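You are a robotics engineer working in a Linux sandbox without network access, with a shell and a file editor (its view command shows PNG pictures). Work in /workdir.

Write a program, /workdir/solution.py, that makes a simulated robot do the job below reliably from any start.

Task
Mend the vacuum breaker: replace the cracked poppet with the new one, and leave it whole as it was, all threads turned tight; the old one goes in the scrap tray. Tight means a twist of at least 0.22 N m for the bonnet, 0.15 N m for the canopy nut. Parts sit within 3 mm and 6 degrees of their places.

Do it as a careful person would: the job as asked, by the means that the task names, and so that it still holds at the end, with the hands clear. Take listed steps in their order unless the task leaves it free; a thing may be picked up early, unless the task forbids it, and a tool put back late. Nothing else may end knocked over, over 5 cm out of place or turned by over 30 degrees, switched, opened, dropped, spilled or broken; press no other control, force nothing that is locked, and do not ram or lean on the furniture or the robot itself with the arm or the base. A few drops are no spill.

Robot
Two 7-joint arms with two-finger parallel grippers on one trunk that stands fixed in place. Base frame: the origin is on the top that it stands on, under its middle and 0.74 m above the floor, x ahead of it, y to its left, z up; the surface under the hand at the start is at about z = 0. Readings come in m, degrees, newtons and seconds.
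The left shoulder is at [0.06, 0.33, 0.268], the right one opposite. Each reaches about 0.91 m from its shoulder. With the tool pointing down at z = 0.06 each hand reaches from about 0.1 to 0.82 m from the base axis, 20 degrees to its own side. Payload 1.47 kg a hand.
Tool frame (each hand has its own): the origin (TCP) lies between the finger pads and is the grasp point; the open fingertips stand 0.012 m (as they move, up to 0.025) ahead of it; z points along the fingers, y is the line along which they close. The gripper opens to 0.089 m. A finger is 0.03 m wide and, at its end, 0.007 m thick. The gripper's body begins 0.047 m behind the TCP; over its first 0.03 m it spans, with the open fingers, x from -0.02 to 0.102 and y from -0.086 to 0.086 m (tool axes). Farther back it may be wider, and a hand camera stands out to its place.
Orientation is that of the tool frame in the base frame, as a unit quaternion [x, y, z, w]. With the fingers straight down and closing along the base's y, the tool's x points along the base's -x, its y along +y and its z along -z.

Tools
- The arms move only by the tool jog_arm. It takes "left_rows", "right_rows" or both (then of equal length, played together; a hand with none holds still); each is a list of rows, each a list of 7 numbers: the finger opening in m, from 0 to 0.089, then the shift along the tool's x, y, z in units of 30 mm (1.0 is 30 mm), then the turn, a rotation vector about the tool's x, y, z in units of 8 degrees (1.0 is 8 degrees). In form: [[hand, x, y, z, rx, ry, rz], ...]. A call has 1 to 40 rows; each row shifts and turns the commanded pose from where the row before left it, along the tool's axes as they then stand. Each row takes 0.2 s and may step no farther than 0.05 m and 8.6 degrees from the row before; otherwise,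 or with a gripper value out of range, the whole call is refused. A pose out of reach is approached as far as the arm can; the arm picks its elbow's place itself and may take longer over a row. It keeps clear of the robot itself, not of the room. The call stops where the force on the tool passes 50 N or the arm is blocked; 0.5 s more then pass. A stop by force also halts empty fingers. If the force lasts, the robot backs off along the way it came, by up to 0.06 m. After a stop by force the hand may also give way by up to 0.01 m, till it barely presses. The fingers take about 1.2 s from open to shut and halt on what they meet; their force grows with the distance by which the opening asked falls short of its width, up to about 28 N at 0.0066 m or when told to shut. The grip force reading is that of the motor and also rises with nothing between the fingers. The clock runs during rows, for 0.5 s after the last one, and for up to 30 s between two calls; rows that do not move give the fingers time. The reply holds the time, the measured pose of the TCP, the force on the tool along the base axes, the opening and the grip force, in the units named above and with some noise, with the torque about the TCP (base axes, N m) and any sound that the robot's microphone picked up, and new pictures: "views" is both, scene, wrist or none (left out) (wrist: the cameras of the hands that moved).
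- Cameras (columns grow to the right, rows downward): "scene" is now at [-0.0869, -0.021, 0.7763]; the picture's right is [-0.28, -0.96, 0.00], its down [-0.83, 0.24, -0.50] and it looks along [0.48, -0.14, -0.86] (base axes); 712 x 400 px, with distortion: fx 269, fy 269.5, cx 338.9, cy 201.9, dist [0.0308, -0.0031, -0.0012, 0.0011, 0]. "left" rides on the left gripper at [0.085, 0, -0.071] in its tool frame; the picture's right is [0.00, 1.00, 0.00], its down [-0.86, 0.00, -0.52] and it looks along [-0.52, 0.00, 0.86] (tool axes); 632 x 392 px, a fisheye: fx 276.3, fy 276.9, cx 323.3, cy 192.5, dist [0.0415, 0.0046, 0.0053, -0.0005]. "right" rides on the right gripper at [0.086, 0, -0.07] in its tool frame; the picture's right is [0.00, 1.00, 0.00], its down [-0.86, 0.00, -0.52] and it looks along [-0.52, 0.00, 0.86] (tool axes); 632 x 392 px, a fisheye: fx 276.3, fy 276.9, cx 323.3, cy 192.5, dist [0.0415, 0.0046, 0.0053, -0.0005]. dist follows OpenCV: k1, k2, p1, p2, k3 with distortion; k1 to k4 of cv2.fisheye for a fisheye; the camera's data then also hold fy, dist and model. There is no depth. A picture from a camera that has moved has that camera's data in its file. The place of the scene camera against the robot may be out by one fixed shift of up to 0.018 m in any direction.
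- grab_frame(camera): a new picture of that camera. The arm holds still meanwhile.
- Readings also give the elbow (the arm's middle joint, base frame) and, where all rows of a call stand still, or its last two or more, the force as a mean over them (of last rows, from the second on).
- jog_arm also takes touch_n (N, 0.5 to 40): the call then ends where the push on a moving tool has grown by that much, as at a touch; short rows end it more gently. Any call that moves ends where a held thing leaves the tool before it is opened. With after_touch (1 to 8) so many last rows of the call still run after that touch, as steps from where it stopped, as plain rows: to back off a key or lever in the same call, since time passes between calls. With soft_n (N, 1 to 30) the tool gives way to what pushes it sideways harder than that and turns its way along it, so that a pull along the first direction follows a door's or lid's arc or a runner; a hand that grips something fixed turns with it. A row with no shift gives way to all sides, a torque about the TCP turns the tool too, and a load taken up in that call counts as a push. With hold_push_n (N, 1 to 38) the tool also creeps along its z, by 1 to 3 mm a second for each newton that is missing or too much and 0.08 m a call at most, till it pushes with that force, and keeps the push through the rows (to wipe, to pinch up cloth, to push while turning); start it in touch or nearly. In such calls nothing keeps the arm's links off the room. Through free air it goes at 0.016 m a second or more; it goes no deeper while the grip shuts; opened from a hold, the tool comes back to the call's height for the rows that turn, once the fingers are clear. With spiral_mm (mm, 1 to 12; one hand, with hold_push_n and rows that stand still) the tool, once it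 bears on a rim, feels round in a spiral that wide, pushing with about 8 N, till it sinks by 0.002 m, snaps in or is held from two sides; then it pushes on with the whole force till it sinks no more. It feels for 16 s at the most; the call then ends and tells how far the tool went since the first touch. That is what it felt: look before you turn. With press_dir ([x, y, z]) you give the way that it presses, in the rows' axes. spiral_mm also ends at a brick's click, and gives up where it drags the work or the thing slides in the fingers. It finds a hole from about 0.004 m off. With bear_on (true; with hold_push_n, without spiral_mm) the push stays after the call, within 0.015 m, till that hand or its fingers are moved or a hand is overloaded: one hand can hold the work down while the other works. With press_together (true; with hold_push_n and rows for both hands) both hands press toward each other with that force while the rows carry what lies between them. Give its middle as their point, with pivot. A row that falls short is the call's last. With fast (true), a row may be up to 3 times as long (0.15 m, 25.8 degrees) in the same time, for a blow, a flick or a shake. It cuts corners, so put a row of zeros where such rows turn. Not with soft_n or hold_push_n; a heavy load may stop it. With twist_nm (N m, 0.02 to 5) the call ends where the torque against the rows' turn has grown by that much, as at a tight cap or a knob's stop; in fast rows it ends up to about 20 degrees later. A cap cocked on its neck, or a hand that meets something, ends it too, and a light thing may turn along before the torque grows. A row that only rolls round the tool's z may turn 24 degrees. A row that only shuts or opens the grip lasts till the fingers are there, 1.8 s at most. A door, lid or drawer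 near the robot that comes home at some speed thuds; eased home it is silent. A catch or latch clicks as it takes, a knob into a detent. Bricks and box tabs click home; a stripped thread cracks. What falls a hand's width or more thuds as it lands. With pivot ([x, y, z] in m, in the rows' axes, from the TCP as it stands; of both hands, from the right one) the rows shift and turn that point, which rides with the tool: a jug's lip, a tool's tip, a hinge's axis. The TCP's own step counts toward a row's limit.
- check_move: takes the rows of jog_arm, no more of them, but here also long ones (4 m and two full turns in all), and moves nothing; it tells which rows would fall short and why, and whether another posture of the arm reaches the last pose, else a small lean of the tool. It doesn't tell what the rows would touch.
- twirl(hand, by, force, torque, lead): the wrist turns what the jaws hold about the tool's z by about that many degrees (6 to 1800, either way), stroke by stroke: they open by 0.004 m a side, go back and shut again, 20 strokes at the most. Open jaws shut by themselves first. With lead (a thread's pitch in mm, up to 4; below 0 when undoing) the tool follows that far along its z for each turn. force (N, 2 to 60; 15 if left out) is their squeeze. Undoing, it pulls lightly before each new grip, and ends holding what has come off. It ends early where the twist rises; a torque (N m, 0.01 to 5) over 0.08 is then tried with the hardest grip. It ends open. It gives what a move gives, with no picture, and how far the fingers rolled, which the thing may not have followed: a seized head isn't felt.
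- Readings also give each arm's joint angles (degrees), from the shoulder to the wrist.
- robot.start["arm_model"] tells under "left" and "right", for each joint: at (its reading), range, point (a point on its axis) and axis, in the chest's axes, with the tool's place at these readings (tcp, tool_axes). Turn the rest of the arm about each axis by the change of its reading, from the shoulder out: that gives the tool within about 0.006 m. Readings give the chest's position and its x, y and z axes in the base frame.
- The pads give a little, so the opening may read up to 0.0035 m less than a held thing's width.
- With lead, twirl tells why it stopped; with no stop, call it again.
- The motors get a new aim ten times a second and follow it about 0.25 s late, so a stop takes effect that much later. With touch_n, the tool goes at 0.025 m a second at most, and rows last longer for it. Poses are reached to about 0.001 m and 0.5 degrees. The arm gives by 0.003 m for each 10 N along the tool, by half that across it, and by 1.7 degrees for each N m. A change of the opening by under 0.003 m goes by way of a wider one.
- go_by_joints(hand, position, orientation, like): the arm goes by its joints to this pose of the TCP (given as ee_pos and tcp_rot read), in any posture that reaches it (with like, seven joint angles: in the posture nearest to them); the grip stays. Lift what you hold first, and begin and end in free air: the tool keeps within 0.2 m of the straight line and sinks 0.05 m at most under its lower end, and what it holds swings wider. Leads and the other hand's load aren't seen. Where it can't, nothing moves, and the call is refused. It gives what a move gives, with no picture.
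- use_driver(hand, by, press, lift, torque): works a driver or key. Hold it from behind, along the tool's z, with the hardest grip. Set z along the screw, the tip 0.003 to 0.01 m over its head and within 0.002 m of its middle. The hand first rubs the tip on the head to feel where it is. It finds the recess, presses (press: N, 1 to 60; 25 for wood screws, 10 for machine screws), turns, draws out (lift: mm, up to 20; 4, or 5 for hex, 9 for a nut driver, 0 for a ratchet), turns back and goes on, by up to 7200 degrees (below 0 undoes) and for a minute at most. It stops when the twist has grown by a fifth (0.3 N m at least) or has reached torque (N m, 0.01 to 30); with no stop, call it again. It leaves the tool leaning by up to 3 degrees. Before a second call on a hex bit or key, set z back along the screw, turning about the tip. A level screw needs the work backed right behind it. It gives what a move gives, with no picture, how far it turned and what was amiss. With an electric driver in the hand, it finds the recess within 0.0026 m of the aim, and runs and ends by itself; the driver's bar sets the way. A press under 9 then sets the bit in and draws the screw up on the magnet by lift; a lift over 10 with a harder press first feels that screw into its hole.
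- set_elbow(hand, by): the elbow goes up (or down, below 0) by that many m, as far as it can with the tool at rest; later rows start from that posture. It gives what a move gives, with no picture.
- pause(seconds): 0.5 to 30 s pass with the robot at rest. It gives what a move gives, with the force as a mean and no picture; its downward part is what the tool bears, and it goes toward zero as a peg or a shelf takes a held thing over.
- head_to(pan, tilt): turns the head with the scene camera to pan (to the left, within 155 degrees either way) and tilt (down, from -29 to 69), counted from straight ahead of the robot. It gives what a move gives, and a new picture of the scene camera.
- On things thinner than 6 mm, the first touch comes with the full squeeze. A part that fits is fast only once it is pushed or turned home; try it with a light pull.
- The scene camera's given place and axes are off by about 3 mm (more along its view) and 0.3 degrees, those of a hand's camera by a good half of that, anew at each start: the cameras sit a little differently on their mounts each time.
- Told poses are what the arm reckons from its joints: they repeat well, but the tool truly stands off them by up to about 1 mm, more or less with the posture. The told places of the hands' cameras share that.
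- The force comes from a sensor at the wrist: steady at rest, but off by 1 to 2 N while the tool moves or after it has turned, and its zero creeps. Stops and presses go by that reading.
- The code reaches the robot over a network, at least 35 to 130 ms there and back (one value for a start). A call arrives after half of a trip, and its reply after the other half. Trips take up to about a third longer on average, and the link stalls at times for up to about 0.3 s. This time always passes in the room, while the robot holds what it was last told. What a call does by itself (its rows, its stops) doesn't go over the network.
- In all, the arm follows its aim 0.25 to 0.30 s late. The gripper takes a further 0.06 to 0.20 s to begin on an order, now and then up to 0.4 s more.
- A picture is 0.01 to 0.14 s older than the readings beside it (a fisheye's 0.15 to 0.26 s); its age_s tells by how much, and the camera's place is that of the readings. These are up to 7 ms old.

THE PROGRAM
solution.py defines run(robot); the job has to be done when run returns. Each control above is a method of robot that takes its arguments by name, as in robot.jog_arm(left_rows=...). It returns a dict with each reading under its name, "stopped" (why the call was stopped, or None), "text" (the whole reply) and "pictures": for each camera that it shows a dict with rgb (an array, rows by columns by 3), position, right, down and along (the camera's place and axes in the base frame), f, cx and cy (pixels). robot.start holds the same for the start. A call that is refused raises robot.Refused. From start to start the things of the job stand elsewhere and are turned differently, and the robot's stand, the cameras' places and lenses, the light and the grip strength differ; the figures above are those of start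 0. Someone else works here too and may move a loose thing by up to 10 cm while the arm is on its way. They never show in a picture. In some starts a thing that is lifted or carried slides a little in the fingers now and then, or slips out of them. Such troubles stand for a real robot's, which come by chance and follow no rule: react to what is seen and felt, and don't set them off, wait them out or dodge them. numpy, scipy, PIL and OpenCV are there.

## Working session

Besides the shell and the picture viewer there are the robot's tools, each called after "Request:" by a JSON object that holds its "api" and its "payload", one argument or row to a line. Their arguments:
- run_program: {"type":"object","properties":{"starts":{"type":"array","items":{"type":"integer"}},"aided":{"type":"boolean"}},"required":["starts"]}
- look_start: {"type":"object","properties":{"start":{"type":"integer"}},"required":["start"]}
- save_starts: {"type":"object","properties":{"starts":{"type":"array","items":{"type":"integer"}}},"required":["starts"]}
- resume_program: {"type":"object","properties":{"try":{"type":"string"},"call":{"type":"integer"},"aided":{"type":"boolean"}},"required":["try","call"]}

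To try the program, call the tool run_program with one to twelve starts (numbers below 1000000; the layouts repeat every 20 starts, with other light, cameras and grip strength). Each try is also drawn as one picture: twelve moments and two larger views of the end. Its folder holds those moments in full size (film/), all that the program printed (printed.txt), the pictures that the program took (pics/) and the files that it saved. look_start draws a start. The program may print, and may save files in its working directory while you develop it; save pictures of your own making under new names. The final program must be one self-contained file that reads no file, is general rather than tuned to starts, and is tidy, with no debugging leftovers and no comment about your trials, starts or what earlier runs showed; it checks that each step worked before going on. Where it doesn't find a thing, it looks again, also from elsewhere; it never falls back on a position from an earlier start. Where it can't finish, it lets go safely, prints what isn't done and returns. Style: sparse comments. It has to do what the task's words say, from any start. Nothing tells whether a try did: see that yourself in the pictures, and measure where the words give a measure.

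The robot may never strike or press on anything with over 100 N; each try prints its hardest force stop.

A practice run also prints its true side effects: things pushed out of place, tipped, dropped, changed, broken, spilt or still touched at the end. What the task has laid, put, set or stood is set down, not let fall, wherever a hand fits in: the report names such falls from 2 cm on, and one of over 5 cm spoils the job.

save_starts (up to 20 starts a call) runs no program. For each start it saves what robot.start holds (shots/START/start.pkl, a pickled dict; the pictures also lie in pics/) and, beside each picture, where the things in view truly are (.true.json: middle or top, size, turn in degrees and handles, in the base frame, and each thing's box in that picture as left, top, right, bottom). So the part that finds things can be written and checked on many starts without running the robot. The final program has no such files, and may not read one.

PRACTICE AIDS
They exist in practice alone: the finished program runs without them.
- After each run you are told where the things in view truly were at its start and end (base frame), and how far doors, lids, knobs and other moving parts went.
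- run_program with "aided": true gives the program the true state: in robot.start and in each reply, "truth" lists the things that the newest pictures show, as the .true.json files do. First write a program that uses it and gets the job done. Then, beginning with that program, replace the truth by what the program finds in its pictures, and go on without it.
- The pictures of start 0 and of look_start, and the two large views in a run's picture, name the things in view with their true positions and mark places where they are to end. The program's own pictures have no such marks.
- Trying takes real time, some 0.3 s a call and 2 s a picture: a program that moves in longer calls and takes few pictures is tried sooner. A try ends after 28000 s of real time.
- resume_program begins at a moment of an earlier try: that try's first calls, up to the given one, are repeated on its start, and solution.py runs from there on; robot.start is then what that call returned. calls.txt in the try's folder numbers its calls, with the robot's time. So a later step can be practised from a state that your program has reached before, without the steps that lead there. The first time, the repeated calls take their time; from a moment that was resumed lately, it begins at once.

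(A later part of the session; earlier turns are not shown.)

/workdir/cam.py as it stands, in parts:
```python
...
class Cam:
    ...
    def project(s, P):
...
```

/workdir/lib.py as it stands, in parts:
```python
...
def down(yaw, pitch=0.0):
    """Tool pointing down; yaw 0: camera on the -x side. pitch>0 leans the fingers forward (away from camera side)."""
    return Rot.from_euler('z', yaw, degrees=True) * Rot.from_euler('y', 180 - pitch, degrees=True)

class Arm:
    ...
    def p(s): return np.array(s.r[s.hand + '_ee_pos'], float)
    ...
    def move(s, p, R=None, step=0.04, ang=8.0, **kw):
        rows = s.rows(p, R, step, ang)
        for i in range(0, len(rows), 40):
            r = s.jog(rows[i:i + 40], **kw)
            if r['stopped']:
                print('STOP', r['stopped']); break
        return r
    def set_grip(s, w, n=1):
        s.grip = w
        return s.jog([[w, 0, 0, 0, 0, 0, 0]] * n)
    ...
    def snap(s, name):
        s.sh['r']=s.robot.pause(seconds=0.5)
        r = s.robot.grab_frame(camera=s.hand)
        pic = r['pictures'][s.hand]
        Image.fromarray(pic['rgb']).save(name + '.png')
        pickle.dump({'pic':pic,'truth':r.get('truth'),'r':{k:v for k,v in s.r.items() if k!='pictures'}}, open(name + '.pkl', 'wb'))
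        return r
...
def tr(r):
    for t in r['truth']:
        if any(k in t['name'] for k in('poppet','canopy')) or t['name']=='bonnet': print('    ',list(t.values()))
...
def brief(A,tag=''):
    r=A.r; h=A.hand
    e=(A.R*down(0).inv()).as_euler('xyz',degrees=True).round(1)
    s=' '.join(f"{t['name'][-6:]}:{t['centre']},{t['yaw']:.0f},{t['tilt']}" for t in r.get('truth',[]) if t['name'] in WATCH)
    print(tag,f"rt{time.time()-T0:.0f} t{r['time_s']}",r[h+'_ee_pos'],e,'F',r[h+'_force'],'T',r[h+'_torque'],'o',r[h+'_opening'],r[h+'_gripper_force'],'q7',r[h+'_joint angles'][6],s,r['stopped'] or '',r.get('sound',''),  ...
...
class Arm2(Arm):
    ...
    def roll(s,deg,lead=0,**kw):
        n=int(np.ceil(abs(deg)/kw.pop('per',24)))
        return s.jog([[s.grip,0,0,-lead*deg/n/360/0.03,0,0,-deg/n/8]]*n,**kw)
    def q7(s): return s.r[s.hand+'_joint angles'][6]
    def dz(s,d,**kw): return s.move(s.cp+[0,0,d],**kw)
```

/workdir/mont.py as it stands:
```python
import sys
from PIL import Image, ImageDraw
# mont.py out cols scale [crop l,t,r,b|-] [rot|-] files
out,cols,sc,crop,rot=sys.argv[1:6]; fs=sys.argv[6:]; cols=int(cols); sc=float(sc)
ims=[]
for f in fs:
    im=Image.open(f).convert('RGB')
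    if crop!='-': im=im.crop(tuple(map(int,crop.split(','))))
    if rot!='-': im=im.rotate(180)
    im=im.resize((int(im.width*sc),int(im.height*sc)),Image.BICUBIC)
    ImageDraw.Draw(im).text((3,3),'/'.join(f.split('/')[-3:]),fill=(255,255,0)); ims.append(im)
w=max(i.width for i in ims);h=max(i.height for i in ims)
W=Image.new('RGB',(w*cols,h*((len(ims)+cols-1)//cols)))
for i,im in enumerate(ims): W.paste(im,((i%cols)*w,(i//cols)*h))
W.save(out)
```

Request:
{"api": "resume_program", "payload": {
  "try": "006_start1",
  "call": 52,
  "aided": true
}}

```text
start 1: the program ran to its end; ended at 182 s after 49 calls; force stops 0; side effects: none; picture: runs/007_start1/film.png
truly, at the start (base frame, m): new poppet middle [0.23, -0.234, 0.029], turned -163.0 degrees; canopy middle [0.42, -0.073, 0.14], turned -90.0 degrees; bonnet middle [0.42, -0.073, 0.139], turned -90.0 degrees; canopy nut middle [0.42, -0.073, 0.167], turned -90.0 degrees; scrap top [0.25, -0.053, 0.004], turned -175.0 degrees; faucet handle middle [0.425, 0.092, 0.017], turned -90.0 degrees; blue cartridge middle [0.345, 0.092, 0.025], turned -90.0 degrees; spout cap middle [0.5, 0.162, 0.01], turned -90.0 degrees; red button middle [0.425, 0.167, 0.008], turned -90.0 degrees; bonnet nut middle [0.345, 0.167, 0.011], turned -90.0 degrees; scrap tray middle [0.25, -0.053, 0.014], turned -175.0 degrees; leaflet middle [0.619, -0.184, 0.133], turned -84.0 degrees; handle flange middle [0.265, 0.092, 0.019], turned -90.0 degrees; seat seal middle [0.265, 0.167, 0.005], turned -90.0 degrees
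truly, at the end (base frame, m): new poppet middle [0.23, -0.234, 0.029], turned -163.0 degrees; canopy middle [0.13, -0.121, 0.019], turned -101.0 degrees; bonnet middle [0.42, -0.073, 0.139], turned -90.0 degrees; canopy nut middle [0.16, 0.078, 0.008], turned 165.0 degrees; scrap top [0.25, -0.053, 0.004], turned -175.0 degrees; faucet handle middle [0.425, 0.092, 0.017], turned -90.0 degrees; leaflet middle [0.619, -0.184, 0.133], turned -84.0 degrees; scrap tray middle [0.25, -0.053, 0.014], turned -175.0 degrees; blue cartridge middle [0.345, 0.092, 0.025], turned -90.0 degrees; handle flange middle [0.265, 0.092, 0.019], turned -90.0 degrees; red button middle [0.425, 0.167, 0.008], turned -90.0 degrees; spout cap middle [0.5, 0.162, 0.01], turned -90.0 degrees; bonnet nut middle [0.345, 0.167, 0.011], turned -90.0 degrees; seat seal middle [0.265, 0.167, 0.005], turned -90.0 degrees
2, -0.073, 0.14],-90,0 bonnet:[0.42, -0.073, 0.139],-90,0 py nut:[0.16, 0.078, 0.008],165,0 stopped in row 6 (left hand): the force on the tool changed by as much as was asked; the commanded pose now lies on the row's line, as far along as the tool got  
open rt106 t141.1 [0.16, 0.0785, 0.0267] [1.000e-01 3.000e-01 1.501e+02] F [-0.1, -0.1, -0.2] T [0.01, -0.02, -0.01] o 0.0452 0.1 q7 28.9 canopy:[0.42, -0.073, 0.14],-90,0 bonnet:[0.42, -0.073, 0.139],-90,0 py nut:[0.16, 0.078, 0.008],165,0   
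shut rt127 t153.4 [0.4205, -0.0727, 0.1709] [-0.000e+00  1.000e-01  1.302e+02] F [-0.1, -0.1, 0.0] T [-0.03, 0.0, -0.01] o 0.0257 27.9 q7 1.3 canopy:[0.42, -0.073, 0.14],-90,0 bonnet:[0.42, -0.073, 0.139],-90,0 py nut:[0.16, 0.078, 0.008],165,0   
lift rt135 t157.0 [0.4203, -0.0718, 0.2408] [-0.000e+00  1.000e-01  1.302e+02] F [-0.1, 0.1, -2.1] T [-0.02, -0.02, -0.01] o 0.0257 27.8 q7 0.5 canopy:[0.42, -0.072, 0.21],-90,0 bonnet:[0.42, -0.073, 0.139],-90,0 py nut:[0.16, 0.078, 0.008],165,0   
over rt145 t162.1 [0.1296, -0.1205, 0.0614] [4.000e-01 1.000e-01 1.201e+02] F [0.0, 0.0, -1.6] T [0.0, 0.02, -0.01] o 0.0257 27.8 q7 28.4 canopy:[0.13, -0.121, 0.031],-100,0 bonnet:[0.42, -0.073, 0.139],-90,0 py nut:[0.16, 0.078, 0.008],165,0   
STOP stopped in row 8 (left hand): the force on the tool changed by as much as was asked; the commanded pose now lies on the row's line, as far along as the tool got
touch rt149 t164.2 [0.1305, -0.1203, 0.0496] [  0.2  -0.  120.1] F [0.0, -0.1, -2.0] T [0.0, 0.0, 0.0] o 0.0257 27.9 q7 29.3 canopy:[0.13, -0.12, 0.019],-101,0 bonnet:[0.42, -0.073, 0.139],-90,0 py nut:[0.16, 0.078, 0.008],165,0 stopped in row 8 (left hand): the force on the tool changed by as much as was asked; the commanded pose now lies on the row's line, as far along as the tool got  
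open rt150 t165.4 [0.1305, -0.1204, 0.0497] [  0.2  -0.  120.1] F [-0.1, -0.1, 0.0] T [0.01, -0.02, 0.0] o 0.0452 0.0 q7 29.3 canopy:[0.13, -0.121, 0.019],-101,0 bonnet:[0.42, -0.073, 0.139],-90,0 py nut:[0.16, 0.078, 0.008],165,0   
side rt173 t178.9 [0.4199, -0.0331, 0.1504] [  0.  -30.2 -90.1] F [-0.1, 0.0, -0.1] T [0.01, -0.02, -0.01] o 0.0753 0.0 q7 92.1 canopy:[0.13, -0.121, 0.019],-101,0 bonnet:[0.42, -0.073, 0.139],-90,0 py nut:[0.16, 0.078, 0.008],165,0   
 rt179 t182.4 [0.4197, -0.0727, 0.1901] [  0.    0.  -89.9] F [0.0, 0.0, 0.0] T [0.01, -0.01, 0.0] o 0.0753 0.1 q7 138.0 canopy:[0.13, -0.121, 0.019],-101,0 bonnet:[0.42, -0.073, 0.139],-90,0 py nut:[0.16, 0.078, 0.008],165,0
```

```bash
cd /workdir; R=runs/007_start1; head -4 $R/printed.txt; python3 mont.py m.png 3 1 - r $R/{nut_held,nut_t0,nut_t1,canopy0,canopy2,canopy_held,can_t1,bonnet0,bonnet_side,bonnet1}.png
```

```text
over rt102 t138.2 [0.1594, 0.0782, 0.0343] [1.000e-01 3.000e-01 1.501e+02] F [0.3, -0.7, 0.6] T [0.02, 0.04, 0.01] o 0.0289 27.7 q7 28.3 canopy:[0.42, -0.073, 0.14],-90,0 bonnet:[0.42, -0.073, 0.139],-90,0 py nut:[0.16, 0.078, 0.015],165,0   
STOP stopped in row 6 (left hand): the force on the tool changed by as much as was asked; the commanded pose now lies on the row's line, as far along as the tool got
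touch rt104 t139.9 [0.16, 0.0785, 0.0267] [1.000e-01 3.000e-01 1.501e+02] F [-0.2, 0.0, -0.1] T [-0.01, -0.03, 0.0] o 0.0289 28.4 q7 28.9 canopy:[0.42, -0.073, 0.14],-90,0 bonnet:[0.42, -0.073, 0.139],-90,0 py nut:[0.16, 0.078, 0.008],165,0 stopped in row 6 (left hand): the force on the tool changed by as much as was asked; the commanded pose now lies on the row's line, as far along as the tool got  
open rt106 t141.1 [0.16, 0.0785, 0.0267] [1.000e-01 3.000e-01 1.501e+02] F [-0.1, -0.1, -0.2] T [0.01, -0.02, -0.01] o 0.0452 0.1 q7 28.9 canopy:[0.42, -0.073, 0.14],-90,0 bonnet:[0.42, -0.073, 0.139],-90,0 py nut:[0.16, 0.078, 0.008],165,0   
```

View /workdir/m.png

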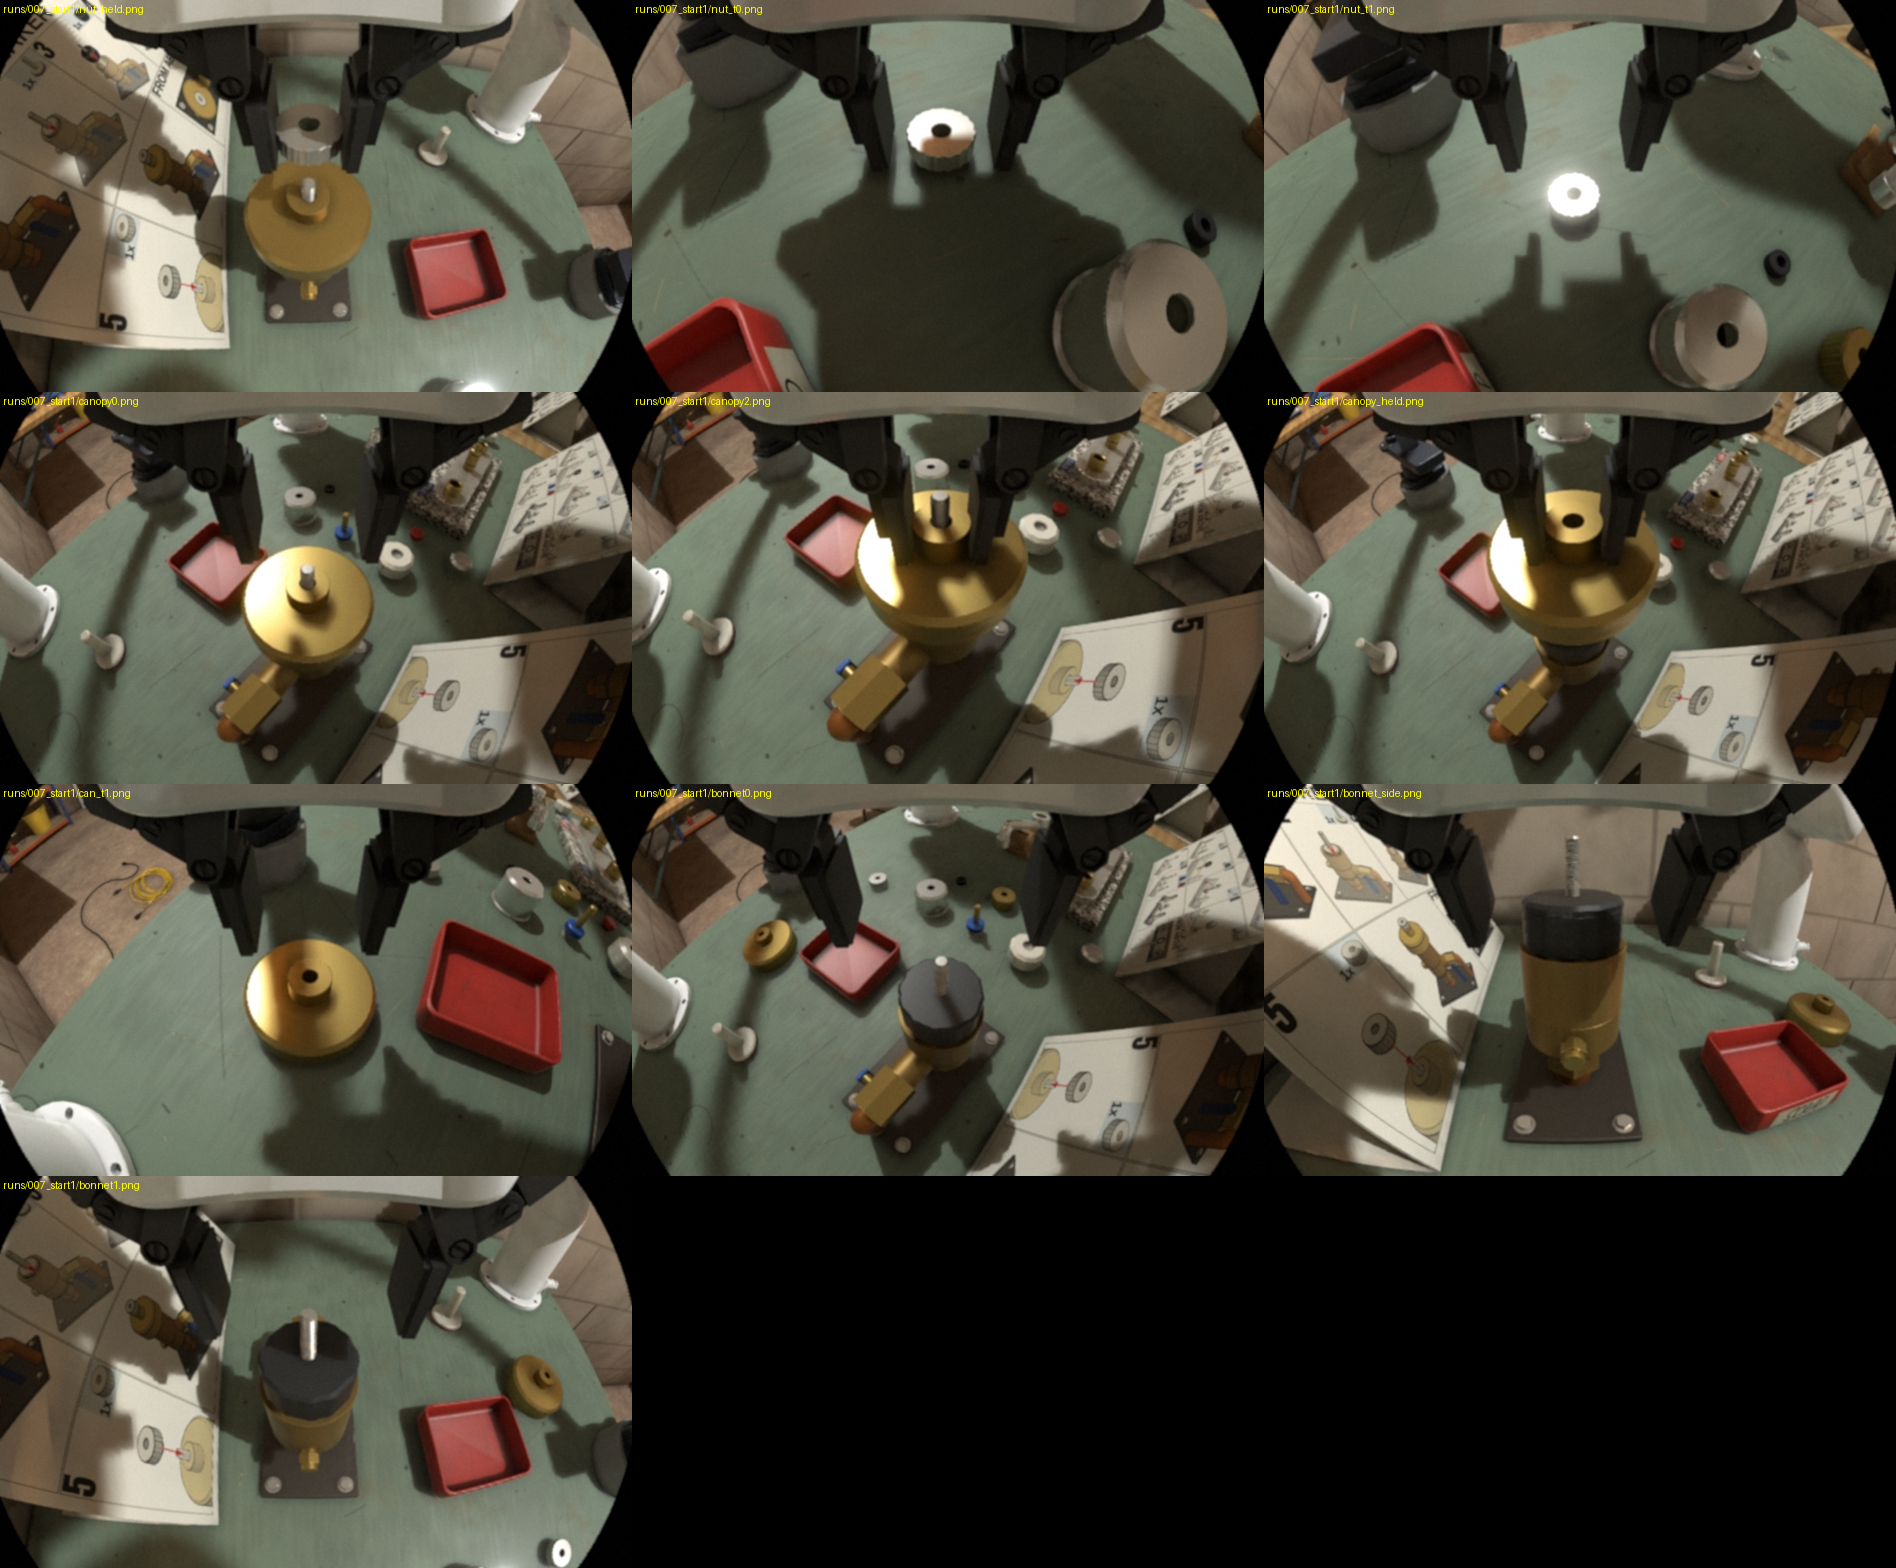

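```bash
cd /workdir; cat > prof.py <<'E'
# shows a picture in (radius, z) coordinates of the silhouette of a solid of revolution
import sys,pickle,numpy as np,cv2
from cam import *
def prof(f,x,y,z0,z1,R=0.05,sc=8000):
    d=pickle.load(open(f,'rb')); c=Cam(d['pic'])
    v=c.o[:2]-[x,y]; D=np.linalg.norm(v); v/=D; u=np.array([-v[1],v[0]])
    r,z=np.meshgrid(np.arange(-R,R,1/sc),np.arange(z1,z0,-1/sc))
    s=np.abs(r)/D; co=np.sqrt(1-s*s)
    P=np.stack([x+r*co*u[0]+np.abs(r)*s*v[0],y+r*co*u[1]+np.abs(r)*s*v[1],z],-1)
    uv=c.project(P).astype(np.float32); im=cv2.remap(c.rgb,uv[...,0],uv[...,1],cv2.INTER_CUBIC)
    im=(255*(im/255.)**0.6).astype(np.uint8)
    for zz in np.arange(np.ceil(z0*200)/200,z1,0.005):
        yy=int((z1-zz)*sc); cv2.putText(im,f'{zz*1000:.0f}',(0,yy+4),0,0.4,(255,255,0))
        for rr in np.arange(-0.045,0.05,0.005): cv2.circle(im,(int((rr+R)*sc),yy),1,(255,0,255) if round(rr*200)%2 else (0,255,255),-1)
    return im
if __name__=='__main__':
    a=prof('runs/007_start1/bonnet_side.pkl',0.42,-0.073,0.075,0.18)
    b=prof('runs/003_start1/pop2.pkl',0.23,-0.234,-0.02,0.085)
    cv2.imwrite('m.png',np.hstack([a[:840],b[:840]])[...,::-1])
E
python3 prof.py
cat > ex7.py <<'E'
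np.set_printoptions(suppress=True)
def run(robot):
    global WATCH
    WATCH=('bonnet','cracked poppet')
    sh={'r':robot.pause(seconds=1)}
    A=Arm2(robot,'left',sh); A.grip=0.066
    x,y=0.4203,-0.0732
    A.roll(-150-A.q7())
    A.move([x,y,0.1465],step=0.01); brief(A,'down'); A.snap('b0')
    for k in range(7):
        A.set_grip(0.0); brief(A,'shut')
        if k==0:
            for j in range(6): A.roll(4); brief(A,'crack')
            A.roll(276,lead=0.0015)
        elif k<3: A.roll(300,lead=0.0015)
        free=False
        for j in range(1 if k<3 else 4):
            if k>=3: A.roll(75,lead=0.0015)
            brief(A,'turn'); z=A.p[2]
            A.dz(0.0025); brief(A,'pull'); free=A.p[2]-z>0.0015 and A.r['left_force'][2]>-2
            if free: break
            A.dz(-0.0025)
        if free: break
        A.set_grip(0.066); A.roll(-300)
    A.snap('b1')
    A.dz(0.02,step=0.005); brief(A,'up'); A.snap('b2')
    A.dz(0.05,step=0.01); brief(A,'up'); A.snap('b3'); tr(A.r)
    A.roll(-130)
    A.move([0.13,0.0,0.22]); A.move([0.13,0,0.06]); A.dz(-0.04,step=0.002,touch_n=3); brief(A,'touch')
    A.set_grip(0.07); A.snap('b_t0'); A.dz(0.06); A.snap('b_t1'); A.dz(0.1)
    A.move([x,y,0.2]); A.snap('body0'); tr(A.r); A.move([x,y,0.16]); tr(A.snap('body1'))
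    A.move(A.cp-A.cR.apply([0.07,0,0])); A.snap('body2'); A.move([x,y,0.2])
E
cat lib.py ex7.py > solution.py; tail -1 runs/007_start1/calls.txt
```

```text
101 182.5 s grab_frame
```

View /workdir/m.png

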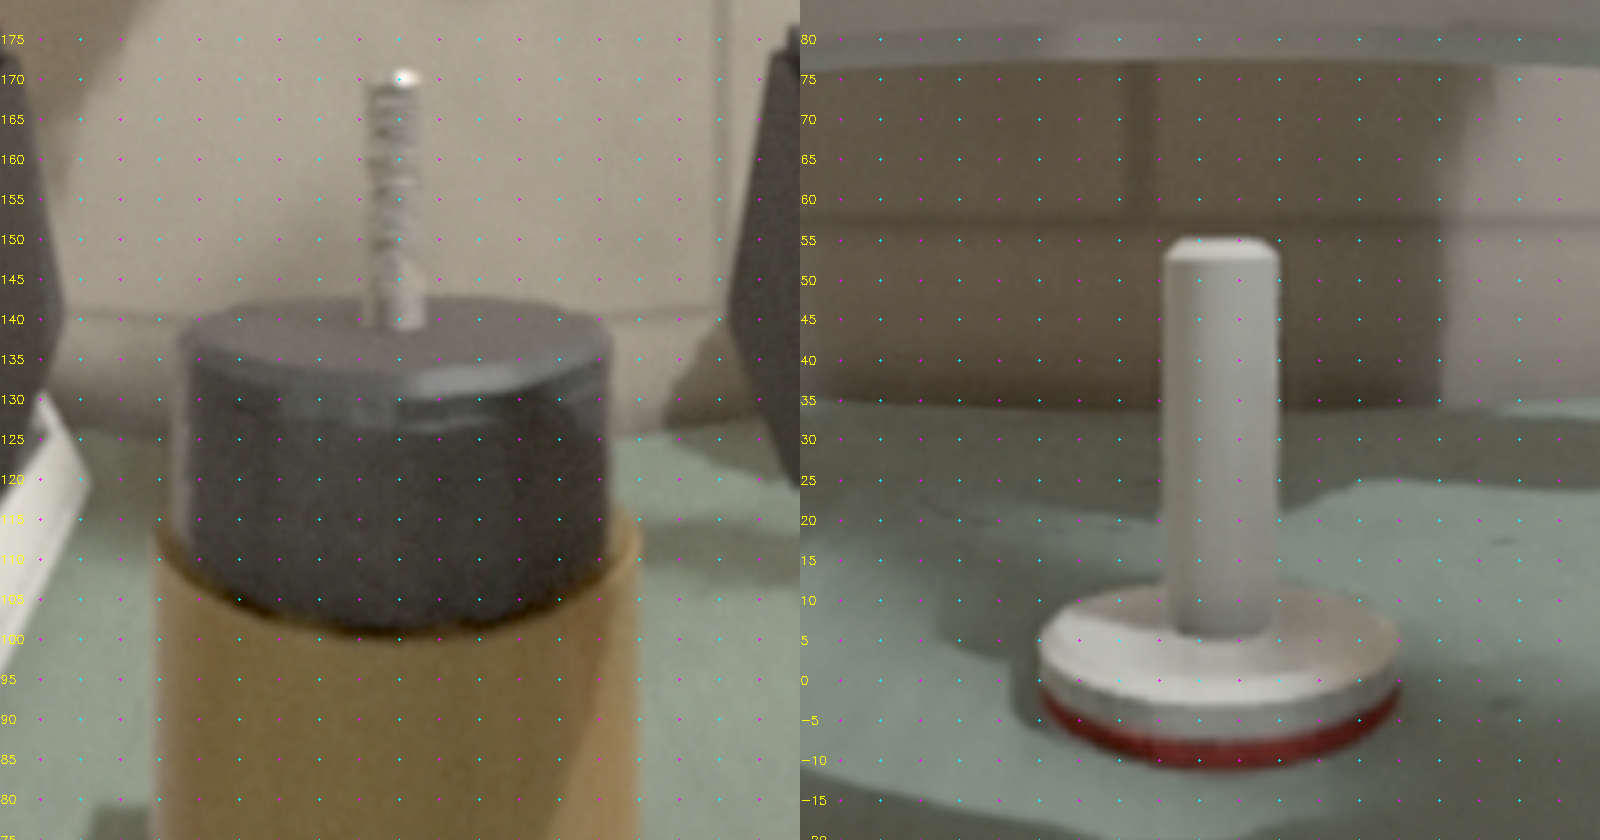

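Request:
{"api": "resume_program", "payload": {
  "try": "007_start1",
  "call": 101,
  "aided": true
}}

```text
start 1: the program ran to its end; ended at 266 s after 67 calls; force stops 0; side effects: none; picture: runs/008_start1/film.png
truly, at the start (base frame, m): new poppet middle [0.23, -0.234, 0.029], turned -163.0 degrees; canopy middle [0.42, -0.073, 0.14], turned -90.0 degrees; bonnet middle [0.42, -0.073, 0.139], turned -90.0 degrees; canopy nut middle [0.42, -0.073, 0.167], turned -90.0 degrees; scrap top [0.25, -0.053, 0.004], turned -175.0 degrees; faucet handle middle [0.425, 0.092, 0.017], turned -90.0 degrees; blue cartridge middle [0.345, 0.092, 0.025], turned -90.0 degrees; spout cap middle [0.5, 0.162, 0.01], turned -90.0 degrees; red button middle [0.425, 0.167, 0.008], turned -90.0 degrees; bonnet nut middle [0.345, 0.167, 0.011], turned -90.0 degrees; scrap tray middle [0.25, -0.053, 0.014], turned -175.0 degrees; leaflet middle [0.619, -0.184, 0.133], turned -84.0 degrees; handle flange middle [0.265, 0.092, 0.019], turned -90.0 degrees; seat seal middle [0.265, 0.167, 0.005], turned -90.0 degrees
truly, at the end (base frame, m): new poppet middle [0.23, -0.234, 0.029], turned -163.0 degrees; canopy middle [0.13, -0.121, 0.019], turned -101.0 degrees; bonnet middle [0.129, 0.0, 0.034], turned -180.0 degrees; canopy nut middle [0.16, 0.078, 0.008], turned 166.0 degrees; cracked poppet middle [0.42, -0.073, 0.104], turned -90.0 degrees; scrap top [0.25, -0.053, 0.004], turned -175.0 degrees; faucet handle middle [0.425, 0.092, 0.017], turned -90.0 degrees; leaflet middle [0.619, -0.184, 0.133], turned -84.0 degrees; scrap tray middle [0.25, -0.053, 0.014], turned -175.0 degrees; blue cartridge middle [0.345, 0.092, 0.025], turned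 -90.0 degrees; handle flange middle [0.265, 0.092, 0.019], turned -90.0 degrees; red button middle [0.425, 0.167, 0.008], turned -90.0 degrees; spout cap middle [0.5, 0.162, 0.01], turned -90.0 degrees; bonnet nut middle [0.345, 0.167, 0.011], turned -90.0 degrees; seat seal middle [0.265, 0.167, 0.005], turned -90.0 degrees
7 t235.5 [0.4196, -0.0739, 0.1513] [  -0.1    0.1 -152.9] F [-1.8, 2.7, -0.1] T [0.08, 0.08, 0.0] o 0.0558 27.4 q7 75.5 bonnet:[0.42, -0.073, 0.145],-45,0   
pull rt138 t236.3 [0.4197, -0.0739, 0.1534] [  -0.1    0.2 -152.9] F [-0.4, 0.3, -1.7] T [-0.03, -0.03, 0.0] o 0.0558 27.2 q7 75.5 bonnet:[0.42, -0.074, 0.147],-45,0   
up rt143 t238.9 [0.4198, -0.0738, 0.1737] [   0.1    0.2 -152.9] F [-0.1, -0.1, -0.9] T [0.0, -0.01, 0.0] o 0.0558 27.5 q7 75.5 bonnet:[0.42, -0.073, 0.168],-45,0 poppet:[0.42, -0.073, 0.104],-90,0   
up rt148 t241.9 [0.4201, -0.0735, 0.2241] [   0.1    0.2 -152.9] F [0.0, -0.2, -0.8] T [0.02, -0.02, -0.02] o 0.0558 27.3 q7 75.5 bonnet:[0.421, -0.073, 0.218],-45,0 poppet:[0.42, -0.073, 0.104],-90,0   
     ['new poppet', [0.23, -0.234, 0.029], [0.045, 0.045, 0.058], -163.0, 0, [0.0, 0.058]]
     ['canopy', [0.13, -0.121, 0.019], [0.084, 0.084, 0.038], -101.0, 0, [0.0, 0.038]]
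     ['bonnet', [0.421, -0.073, 0.218], [0.056, 0.056, 0.068], -45.0, 0, [0.184, 0.252]]
     ['canopy nut', [0.16, 0.078, 0.008], [0.03, 0.03, 0.015], 166.0, 0, [0.0, 0.015]]
     ['cracked poppet', [0.42, -0.073, 0.104], [0.045, 0.045, 0.058], -90.0, 0, [0.075, 0.133]]
STOP stopped in row 12 (left hand): the force on the tool changed by as much as was asked; the commanded pose now lies on the row's line, as far along as the tool got
touch rt159 t251.7 [0.1292, 0.001, 0.0404] [-0.   0.2 76.9] F [-0.4, 0.1, 0.1] T [0.03, -0.01, 0.0] o 0.055 25.9 q7 -26.9 bonnet:[0.129, 0.0, 0.034],-180,0 poppet:[0.42, -0.073, 0.104],-90,0 stopped in row 12 (left hand): the force on the tool changed by as much as was asked; the commanded pose now lies on the row's line, as far along as the tool got  
     ['new poppet', [0.23, -0.234, 0.029], [0.045, 0.045, 0.058], -163.0, 0, [0.0, 0.058]]
     ['canopy', [0.13, -0.121, 0.019], [0.084, 0.084, 0.038], -101.0, 0, [0.0, 0.038]]
     ['bonnet', [0.129, 0.0, 0.034], [0.056, 0.056, 0.068], -180.0, 0, [0.0, 0.068]]
     ['canopy nut', [0.16, 0.078, 0.008], [0.03, 0.03, 0.015], 166.0, 0, [0.0, 0.015]]
     ['new poppet', [0.23, -0.234, 0.029], [0.045, 0.045, 0.058], -163.0, 0, [0.0, 0.058]]
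     ['canopy', [0.13, -0.121, 0.019], [0.084, 0.084, 0.038], -101.0, 0, [0.0, 0.038]]
     ['bonnet', [0.129, 0.0, 0.034], [0.056, 0.056, 0.068], -180.0, 0, [0.0, 0.068]]
     ['canopy nut', [0.16, 0.078, 0.008], [0.03, 0.03, 0.015], 166.0, 0, [0.0, 0.015]]
     ['cracked poppet', [0.42, -0.073, 0.104], [0.045, 0.045, 0.058], -90.0, 0, [0.075, 0.133]]
```

```bash
cd /workdir; R=runs/008_start1; cut -c1-230 $R/printed.txt | head -36; python3 mont.py m.png 3 1 - r $R/{b0,b1,b2,b3,b_t0,b_t1,body0,body1,body2}.png
```

```text
down rt73 t188.3 [0.4201, -0.0733, 0.1471] [ -0.2  -0.1 -17.8] F [-0.5, 0.3, -0.9] T [0.0, -0.08, -0.01] o 0.0659 0.1 q7 -140.6 bonnet:[0.42, -0.073, 0.139],-90,0   
shut rt78 t191.4 [0.4201, -0.073, 0.147] [ -0.1  -0.2 -17.7] F [-0.4, 0.4, -0.9] T [0.01, -0.08, 0.0] o 0.0558 26.3 q7 -140.5 bonnet:[0.42, -0.073, 0.139],-90,0   
crack rt80 t192.2 [0.4201, -0.073, 0.147] [ -0.1  -0.2 -14.5] F [0.0, 0.7, -1.0] T [-0.02, -0.07, -0.41] o 0.0558 27.3 q7 -137.5 bonnet:[0.42, -0.073, 0.139],-87,0   
crack rt81 t192.9 [0.4201, -0.073, 0.147] [ -0.1  -0.2 -10.6] F [0.3, 0.8, -0.9] T [-0.03, -0.04, -0.39] o 0.0558 27.8 q7 -133.7 bonnet:[0.42, -0.073, 0.139],-83,0   
crack rt83 t193.7 [0.4201, -0.073, 0.147] [-0.2 -0.2 -6.2] F [-0.2, 0.3, -0.9] T [0.0, -0.05, -0.3] o 0.0558 27.2 q7 -129.4 bonnet:[0.42, -0.073, 0.139],-78,0   
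crack rt85 t194.4 [0.4201, -0.073, 0.1471] [-0.2 -0.1 -2.2] F [-0.3, 0.2, -0.7] T [0.0, -0.06, -0.24] o 0.0558 27.2 q7 -125.6 bonnet:[0.42, -0.073, 0.139],-75,0   
crack rt86 t195.3 [0.4201, -0.073, 0.1471] [-0.2 -0.2  1.7] F [0.0, 0.5, -0.9] T [0.01, -0.07, -0.2] o 0.0558 27.4 q7 -121.9 bonnet:[0.42, -0.073, 0.139],-71,0   
crack rt88 t196.0 [0.4201, -0.073, 0.1471] [-0.2 -0.1  6.1] F [-0.1, 0.3, -0.5] T [0.0, -0.05, -0.13] o 0.0558 27.4 q7 -117.7 bonnet:[0.42, -0.073, 0.139],-66,0   
turn rt95 t199.0 [0.4201, -0.0729, 0.1484] [ -0.1   0.1 -77.7] F [-1.1, 0.8, 2.3] T [-0.02, 0.0, -0.05] o 0.0558 26.9 q7 147.9 bonnet:[0.42, -0.073, 0.141],-150,0   
pull rt96 t199.8 [0.4201, -0.0729, 0.1484] [ -0.1   0.1 -77.7] F [1.1, -1.8, -4.0] T [-0.07, -0.05, 0.05] o 0.0558 27.5 q7 148.0 bonnet:[0.42, -0.073, 0.141],-150,0   
shut rt105 t206.8 [0.4202, -0.0731, 0.1474] [ -0.2  -0.3 -17.9] F [-0.2, 0.3, -1.1] T [-0.01, -0.04, -0.01] o 0.0558 26.9 q7 -141.1 bonnet:[0.42, -0.073, 0.141],-150,0   
turn rt109 t209.9 [0.4202, -0.0732, 0.1491] [ -0.2   0.  -77.7] F [-0.1, -0.1, 0.0] T [0.01, -0.05, 0.0] o 0.0558 27.4 q7 147.7 bonnet:[0.42, -0.073, 0.143],150,0   
pull rt109 t210.7 [0.4202, -0.0732, 0.1491] [ -0.2   0.  -77.7] F [1.2, -1.5, -4.6] T [-0.04, -0.09, 0.05] o 0.0558 26.7 q7 147.6 bonnet:[0.42, -0.073, 0.143],150,0   
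shut rt117 t217.4 [0.4206, -0.0731, 0.149] [ -0.1  -0.1 -17.9] F [-0.6, 0.7, -1.0] T [-0.04, -0.09, -0.02] o 0.055 27.3 q7 -141.3 bonnet:[0.42, -0.073, 0.143],150,0   
turn rt121 t220.6 [0.4202, -0.0736, 0.1505] [ -0.1  -0.1 -77.8] F [-1.1, 0.8, 1.4] T [0.05, -0.02, -0.06] o 0.055 27.7 q7 148.3 bonnet:[0.42, -0.073, 0.144],90,0   
pull rt122 t221.3 [0.4202, -0.0736, 0.1505] [ -0.1  -0.1 -77.7] F [1.1, -1.5, -4.3] T [-0.05, -0.08, 0.02] o 0.055 27.7 q7 148.5 bonnet:[0.42, -0.073, 0.144],90,0   
shut rt127 t228.3 [0.4207, -0.0733, 0.1502] [ -0.1  -0.2 -17.9] F [-0.4, 0.5, -1.0] T [-0.01, -0.07, 0.01] o 0.0558 26.9 q7 -140.9 bonnet:[0.42, -0.073, 0.144],90,0   
turn rt129 t229.8 [0.4203, -0.0726, 0.1507] [-0.2 -0.3 57.2] F [-0.3, 2.7, 0.3] T [-0.05, -0.01, -0.05] o 0.0558 27.8 q7 -68.6 bonnet:[0.42, -0.073, 0.145],165,0   
pull rt130 t230.6 [0.4203, -0.0726, 0.1507] [-0.2 -0.3 57.2] F [0.8, 2.3, -4.3] T [-0.05, -0.06, 0.03] o 0.0558 27.3 q7 -68.6 bonnet:[0.42, -0.073, 0.145],165,0   
turn rt133 t232.7 [0.4196, -0.0727, 0.151] [ -0.1  -0.2 131.8] F [-3.3, 5.2, 0.7] T [-0.03, -0.06, -0.02] o 0.0558 27.5 q7 3.3 bonnet:[0.42, -0.073, 0.145],-120,0   
pull rt133 t233.4 [0.4196, -0.0727, 0.151] [ -0.1  -0.2 131.8] F [-1.7, 3.8, -2.9] T [-0.06, -0.09, -0.04] o 0.0558 27.5 q7 3.4 bonnet:[0.42, -0.073, 0.145],-120,0   
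turn rt137 t235.5 [0.4196, -0.0739, 0.1513] [  -0.1    0.1 -152.9] F [-1.8, 2.7, -0.1] T [0.08, 0.08, 0.0] o 0.0558 27.4 q7 75.5 bonnet:[0.42, -0.073, 0.145],-45,0   
pull rt138 t236.3 [0.4197, -0.0739, 0.1534] [  -0.1    0.2 -152.9] F [-0.4, 0.3, -1.7] T [-0.03, -0.03, 0.0] o 0.0558 27.2 q7 75.5 bonnet:[0.42, -0.074, 0.147],-45,0   
up rt143 t238.9 [0.4198, -0.0738, 0.1737] [   0.1    0.2 -152.9] F [-0.1, -0.1, -0.9] T [0.0, -0.01, 0.0] o 0.0558 27.5 q7 75.5 bonnet:[0.42, -0.073, 0.168],-45,0 poppet:[0.42, -0.073, 0.104],-90,0   
up rt148 t241.9 [0.4201, -0.0735, 0.2241] [   0.1    0.2 -152.9] F [0.0, -0.2, -0.8] T [0.02, -0.02, -0.02] o 0.0558 27.3 q7 75.5 bonnet:[0.421, -0.073, 0.218],-45,0 poppet:[0.42, -0.073, 0.104],-90,0   
     ['new poppet', [0.23, -0.234, 0.029], [0.045, 0.045, 0.058], -163.0, 0, [0.0, 0.058]]
     ['canopy', [0.13, -0.121, 0.019], [0.084, 0.084, 0.038], -101.0, 0, [0.0, 0.038]]
     ['bonnet', [0.421, -0.073, 0.218], [0.056, 0.056, 0.068], -45.0, 0, [0.184, 0.252]]
     ['canopy nut', [0.16, 0.078, 0.008], [0.03, 0.03, 0.015], 166.0, 0, [0.0, 0.015]]
     ['cracked poppet', [0.42, -0.073, 0.104], [0.045, 0.045, 0.058], -90.0, 0, [0.075, 0.133]]
STOP stopped in row 12 (left hand): the force on the tool changed by as much as was asked; the commanded pose now lies on the row's line, as far along as the tool got
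touch rt159 t251.7 [0.1292, 0.001, 0.0404] [-0.   0.2 76.9] F [-0.4, 0.1, 0.1] T [0.03, -0.01, 0.0] o 0.055 25.9 q7 -26.9 bonnet:[0.129, 0.0, 0.034],-180,0 poppet:[0.42, -0.073, 0.104],-90,0 stopped in row 12 (left hand): the forc
     ['new poppet', [0.23, -0.234, 0.029], [0.045, 0.045, 0.058], -163.0, 0, [0.0, 0.058]]
     ['canopy', [0.13, -0.121, 0.019], [0.084, 0.084, 0.038], -101.0, 0, [0.0, 0.038]]
     ['bonnet', [0.129, 0.0, 0.034], [0.056, 0.056, 0.068], -180.0, 0, [0.0, 0.068]]
     ['canopy nut', [0.16, 0.078, 0.008], [0.03, 0.03, 0.015], 166.0, 0, [0.0, 0.015]]
```

View /workdir/m.png

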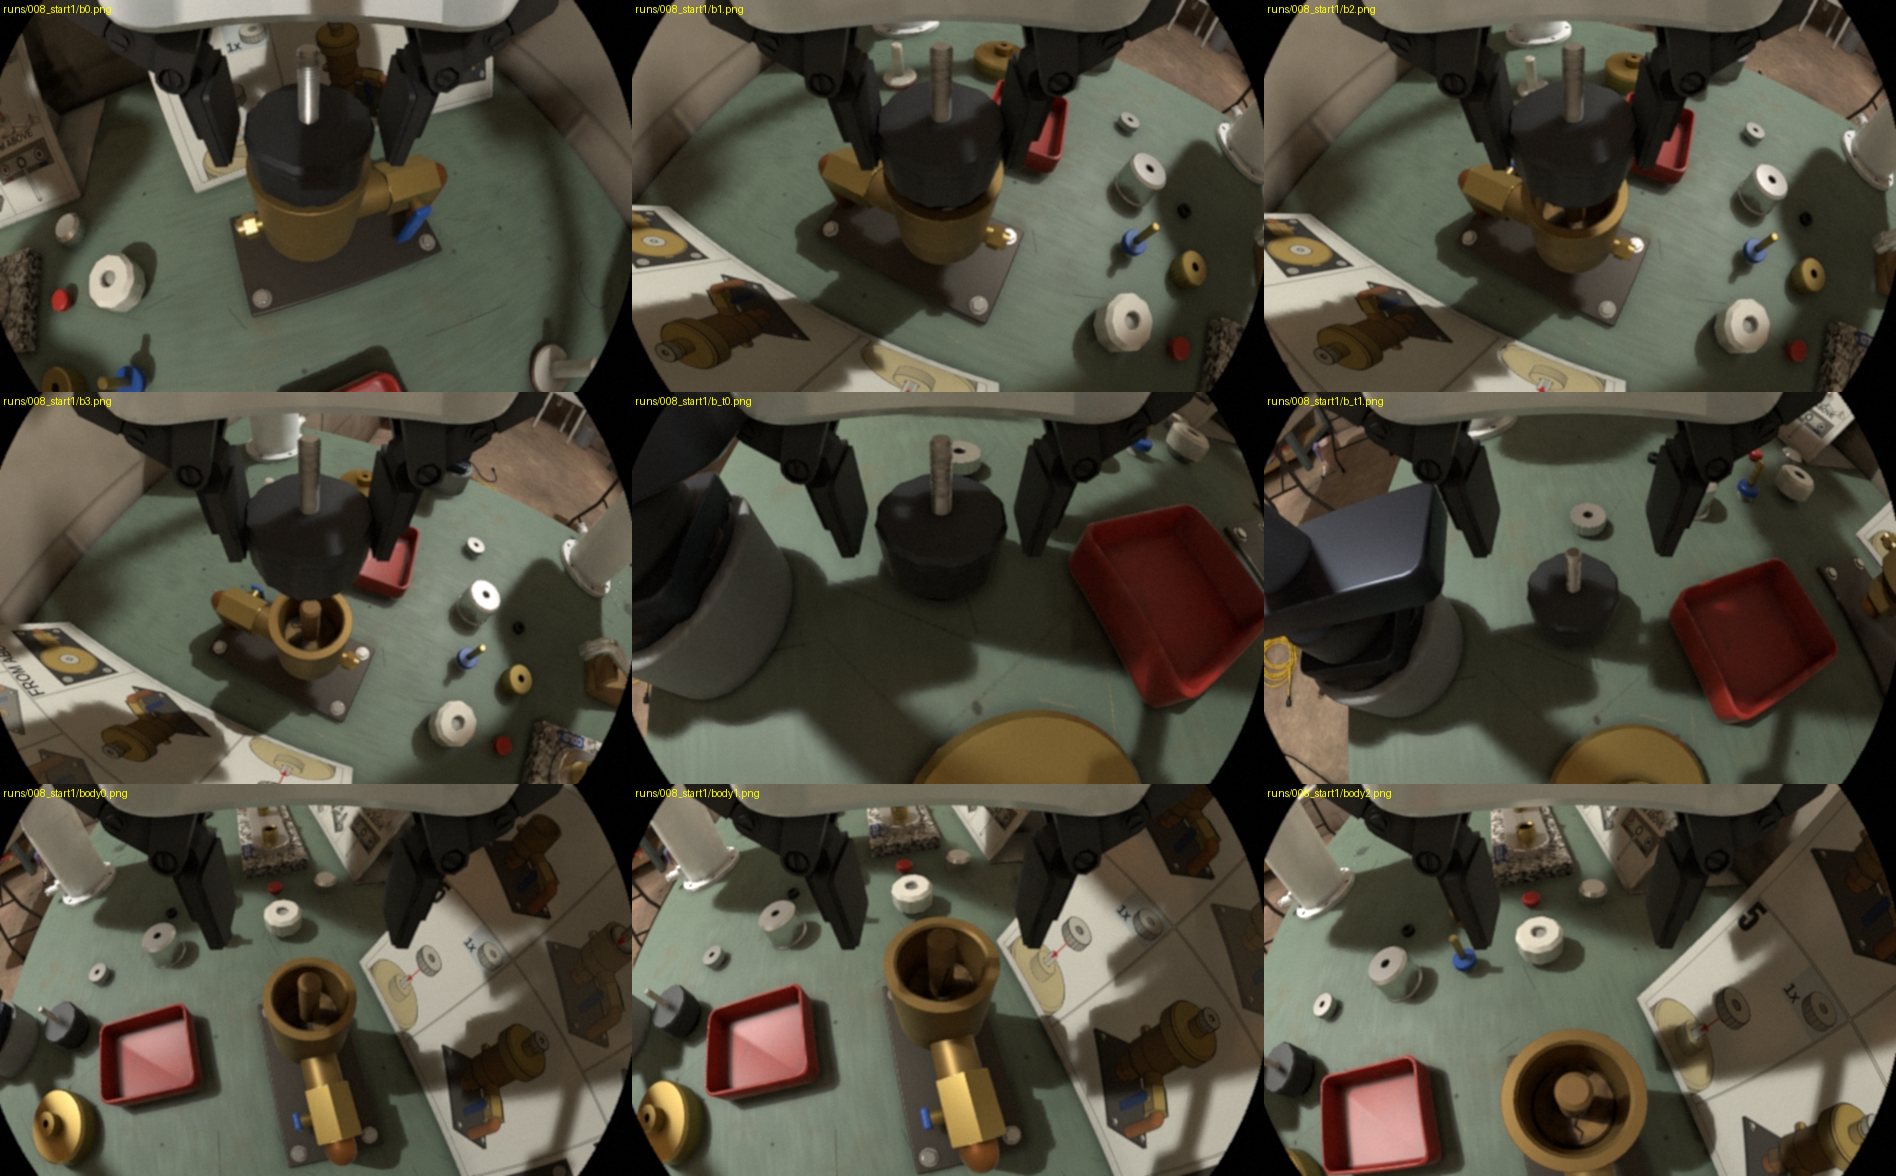

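```bash
cd /workdir; cat >> lib.py <<'E'
np.set_printoptions(suppress=True)
_brief=brief
def brief(A,tag=''):
    r=A.r; st=r['stopped']
    if st: r['stopped']=st[:16]+st[29:90]
    _brief(A,tag); r['stopped']=st
E
sed -i "s/print('STOP', r\['stopped'\]); break/break/" lib.py
cat > ex8.py <<'E'
def run(robot):
    global WATCH
    WATCH=('cracked poppet',)
    sh={'r':robot.pause(seconds=1)}
    A=Arm2(robot,'left',sh); A.grip=0.035
    x,y=0.4201,-0.0731
    A.move([x,y,0.145],down(120),step=0.01); A.set_grip(0); brief(A,'shut'); A.snap('old0')
    A.dz(0.08,step=0.01); brief(A,'up'); A.snap('old1')
    A.move([0.25,-0.053,0.225]); A.move([0.25,-0.053,0.09]); A.snap('old2'); A.dz(-0.03,step=0.002,touch_n=3); brief(A,'touch')
    A.set_grip(0.04); A.dz(0.06); A.snap('old3')
    WATCH=('new poppet',)
    A.move([0.23,-0.234,0.13]); A.snap('new0'); A.move([0.23,-0.234,0.07],step=0.01); A.snap('new1'); A.set_grip(0); brief(A,'shut')
    A.dz(0.14); A.snap('new2'); A.move([x,y,0.21]); A.move([x,y,0.195]); A.snap('new3'); brief(A,'over')
    A.dz(-0.06,step=0.003,touch_n=3); brief(A,'touch'); A.set_grip(0.035); brief(A,'open'); A.dz(0.04); A.snap('new4')
    WATCH=('new poppet','bonnet')
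    A.grip=0.075
    A.move([0.129,0,0.18],down(77)); A.move([0.129,0,0.041],step=0.02); A.set_grip(0); brief(A,'shut'); A.dz(0.15)
    A.move([x,y,0.19],down(130)); A.roll(150); A.move([x,y,0.18],down(280)); A.snap('bon0'); brief(A,'over')
    A.dz(-0.04,step=0.002,touch_n=3); brief(A,'touch'); A.snap('bon1')
    for j in range(10):
        A.roll(-30,lead=0.002,per=8,hold_push_n=4); brief(A,'push turn')
    A.dz(0.004); brief(A,'pull'); A.dz(-0.002)
    for k in range(4):
        A.set_grip(0.066); A.roll(300); A.set_grip(0)
        A.roll(-300,lead=0.002,per=8,twist_nm=0.1); brief(A,'turn')
        if A.r['stopped']: break
    for j in range(8):
        A.roll(-4); brief(A,'tight')
        if abs(A.r['left_torque'][2])>0.4: break
    A.set_grip(0.066); brief(A,'open'); A.snap('bon2'); A.dz(0.08)
E
cat lib.py ex8.py > solution.py; tail -1 runs/008_start1/calls.txt
```

```text
168 266.4 s jog_arm
```

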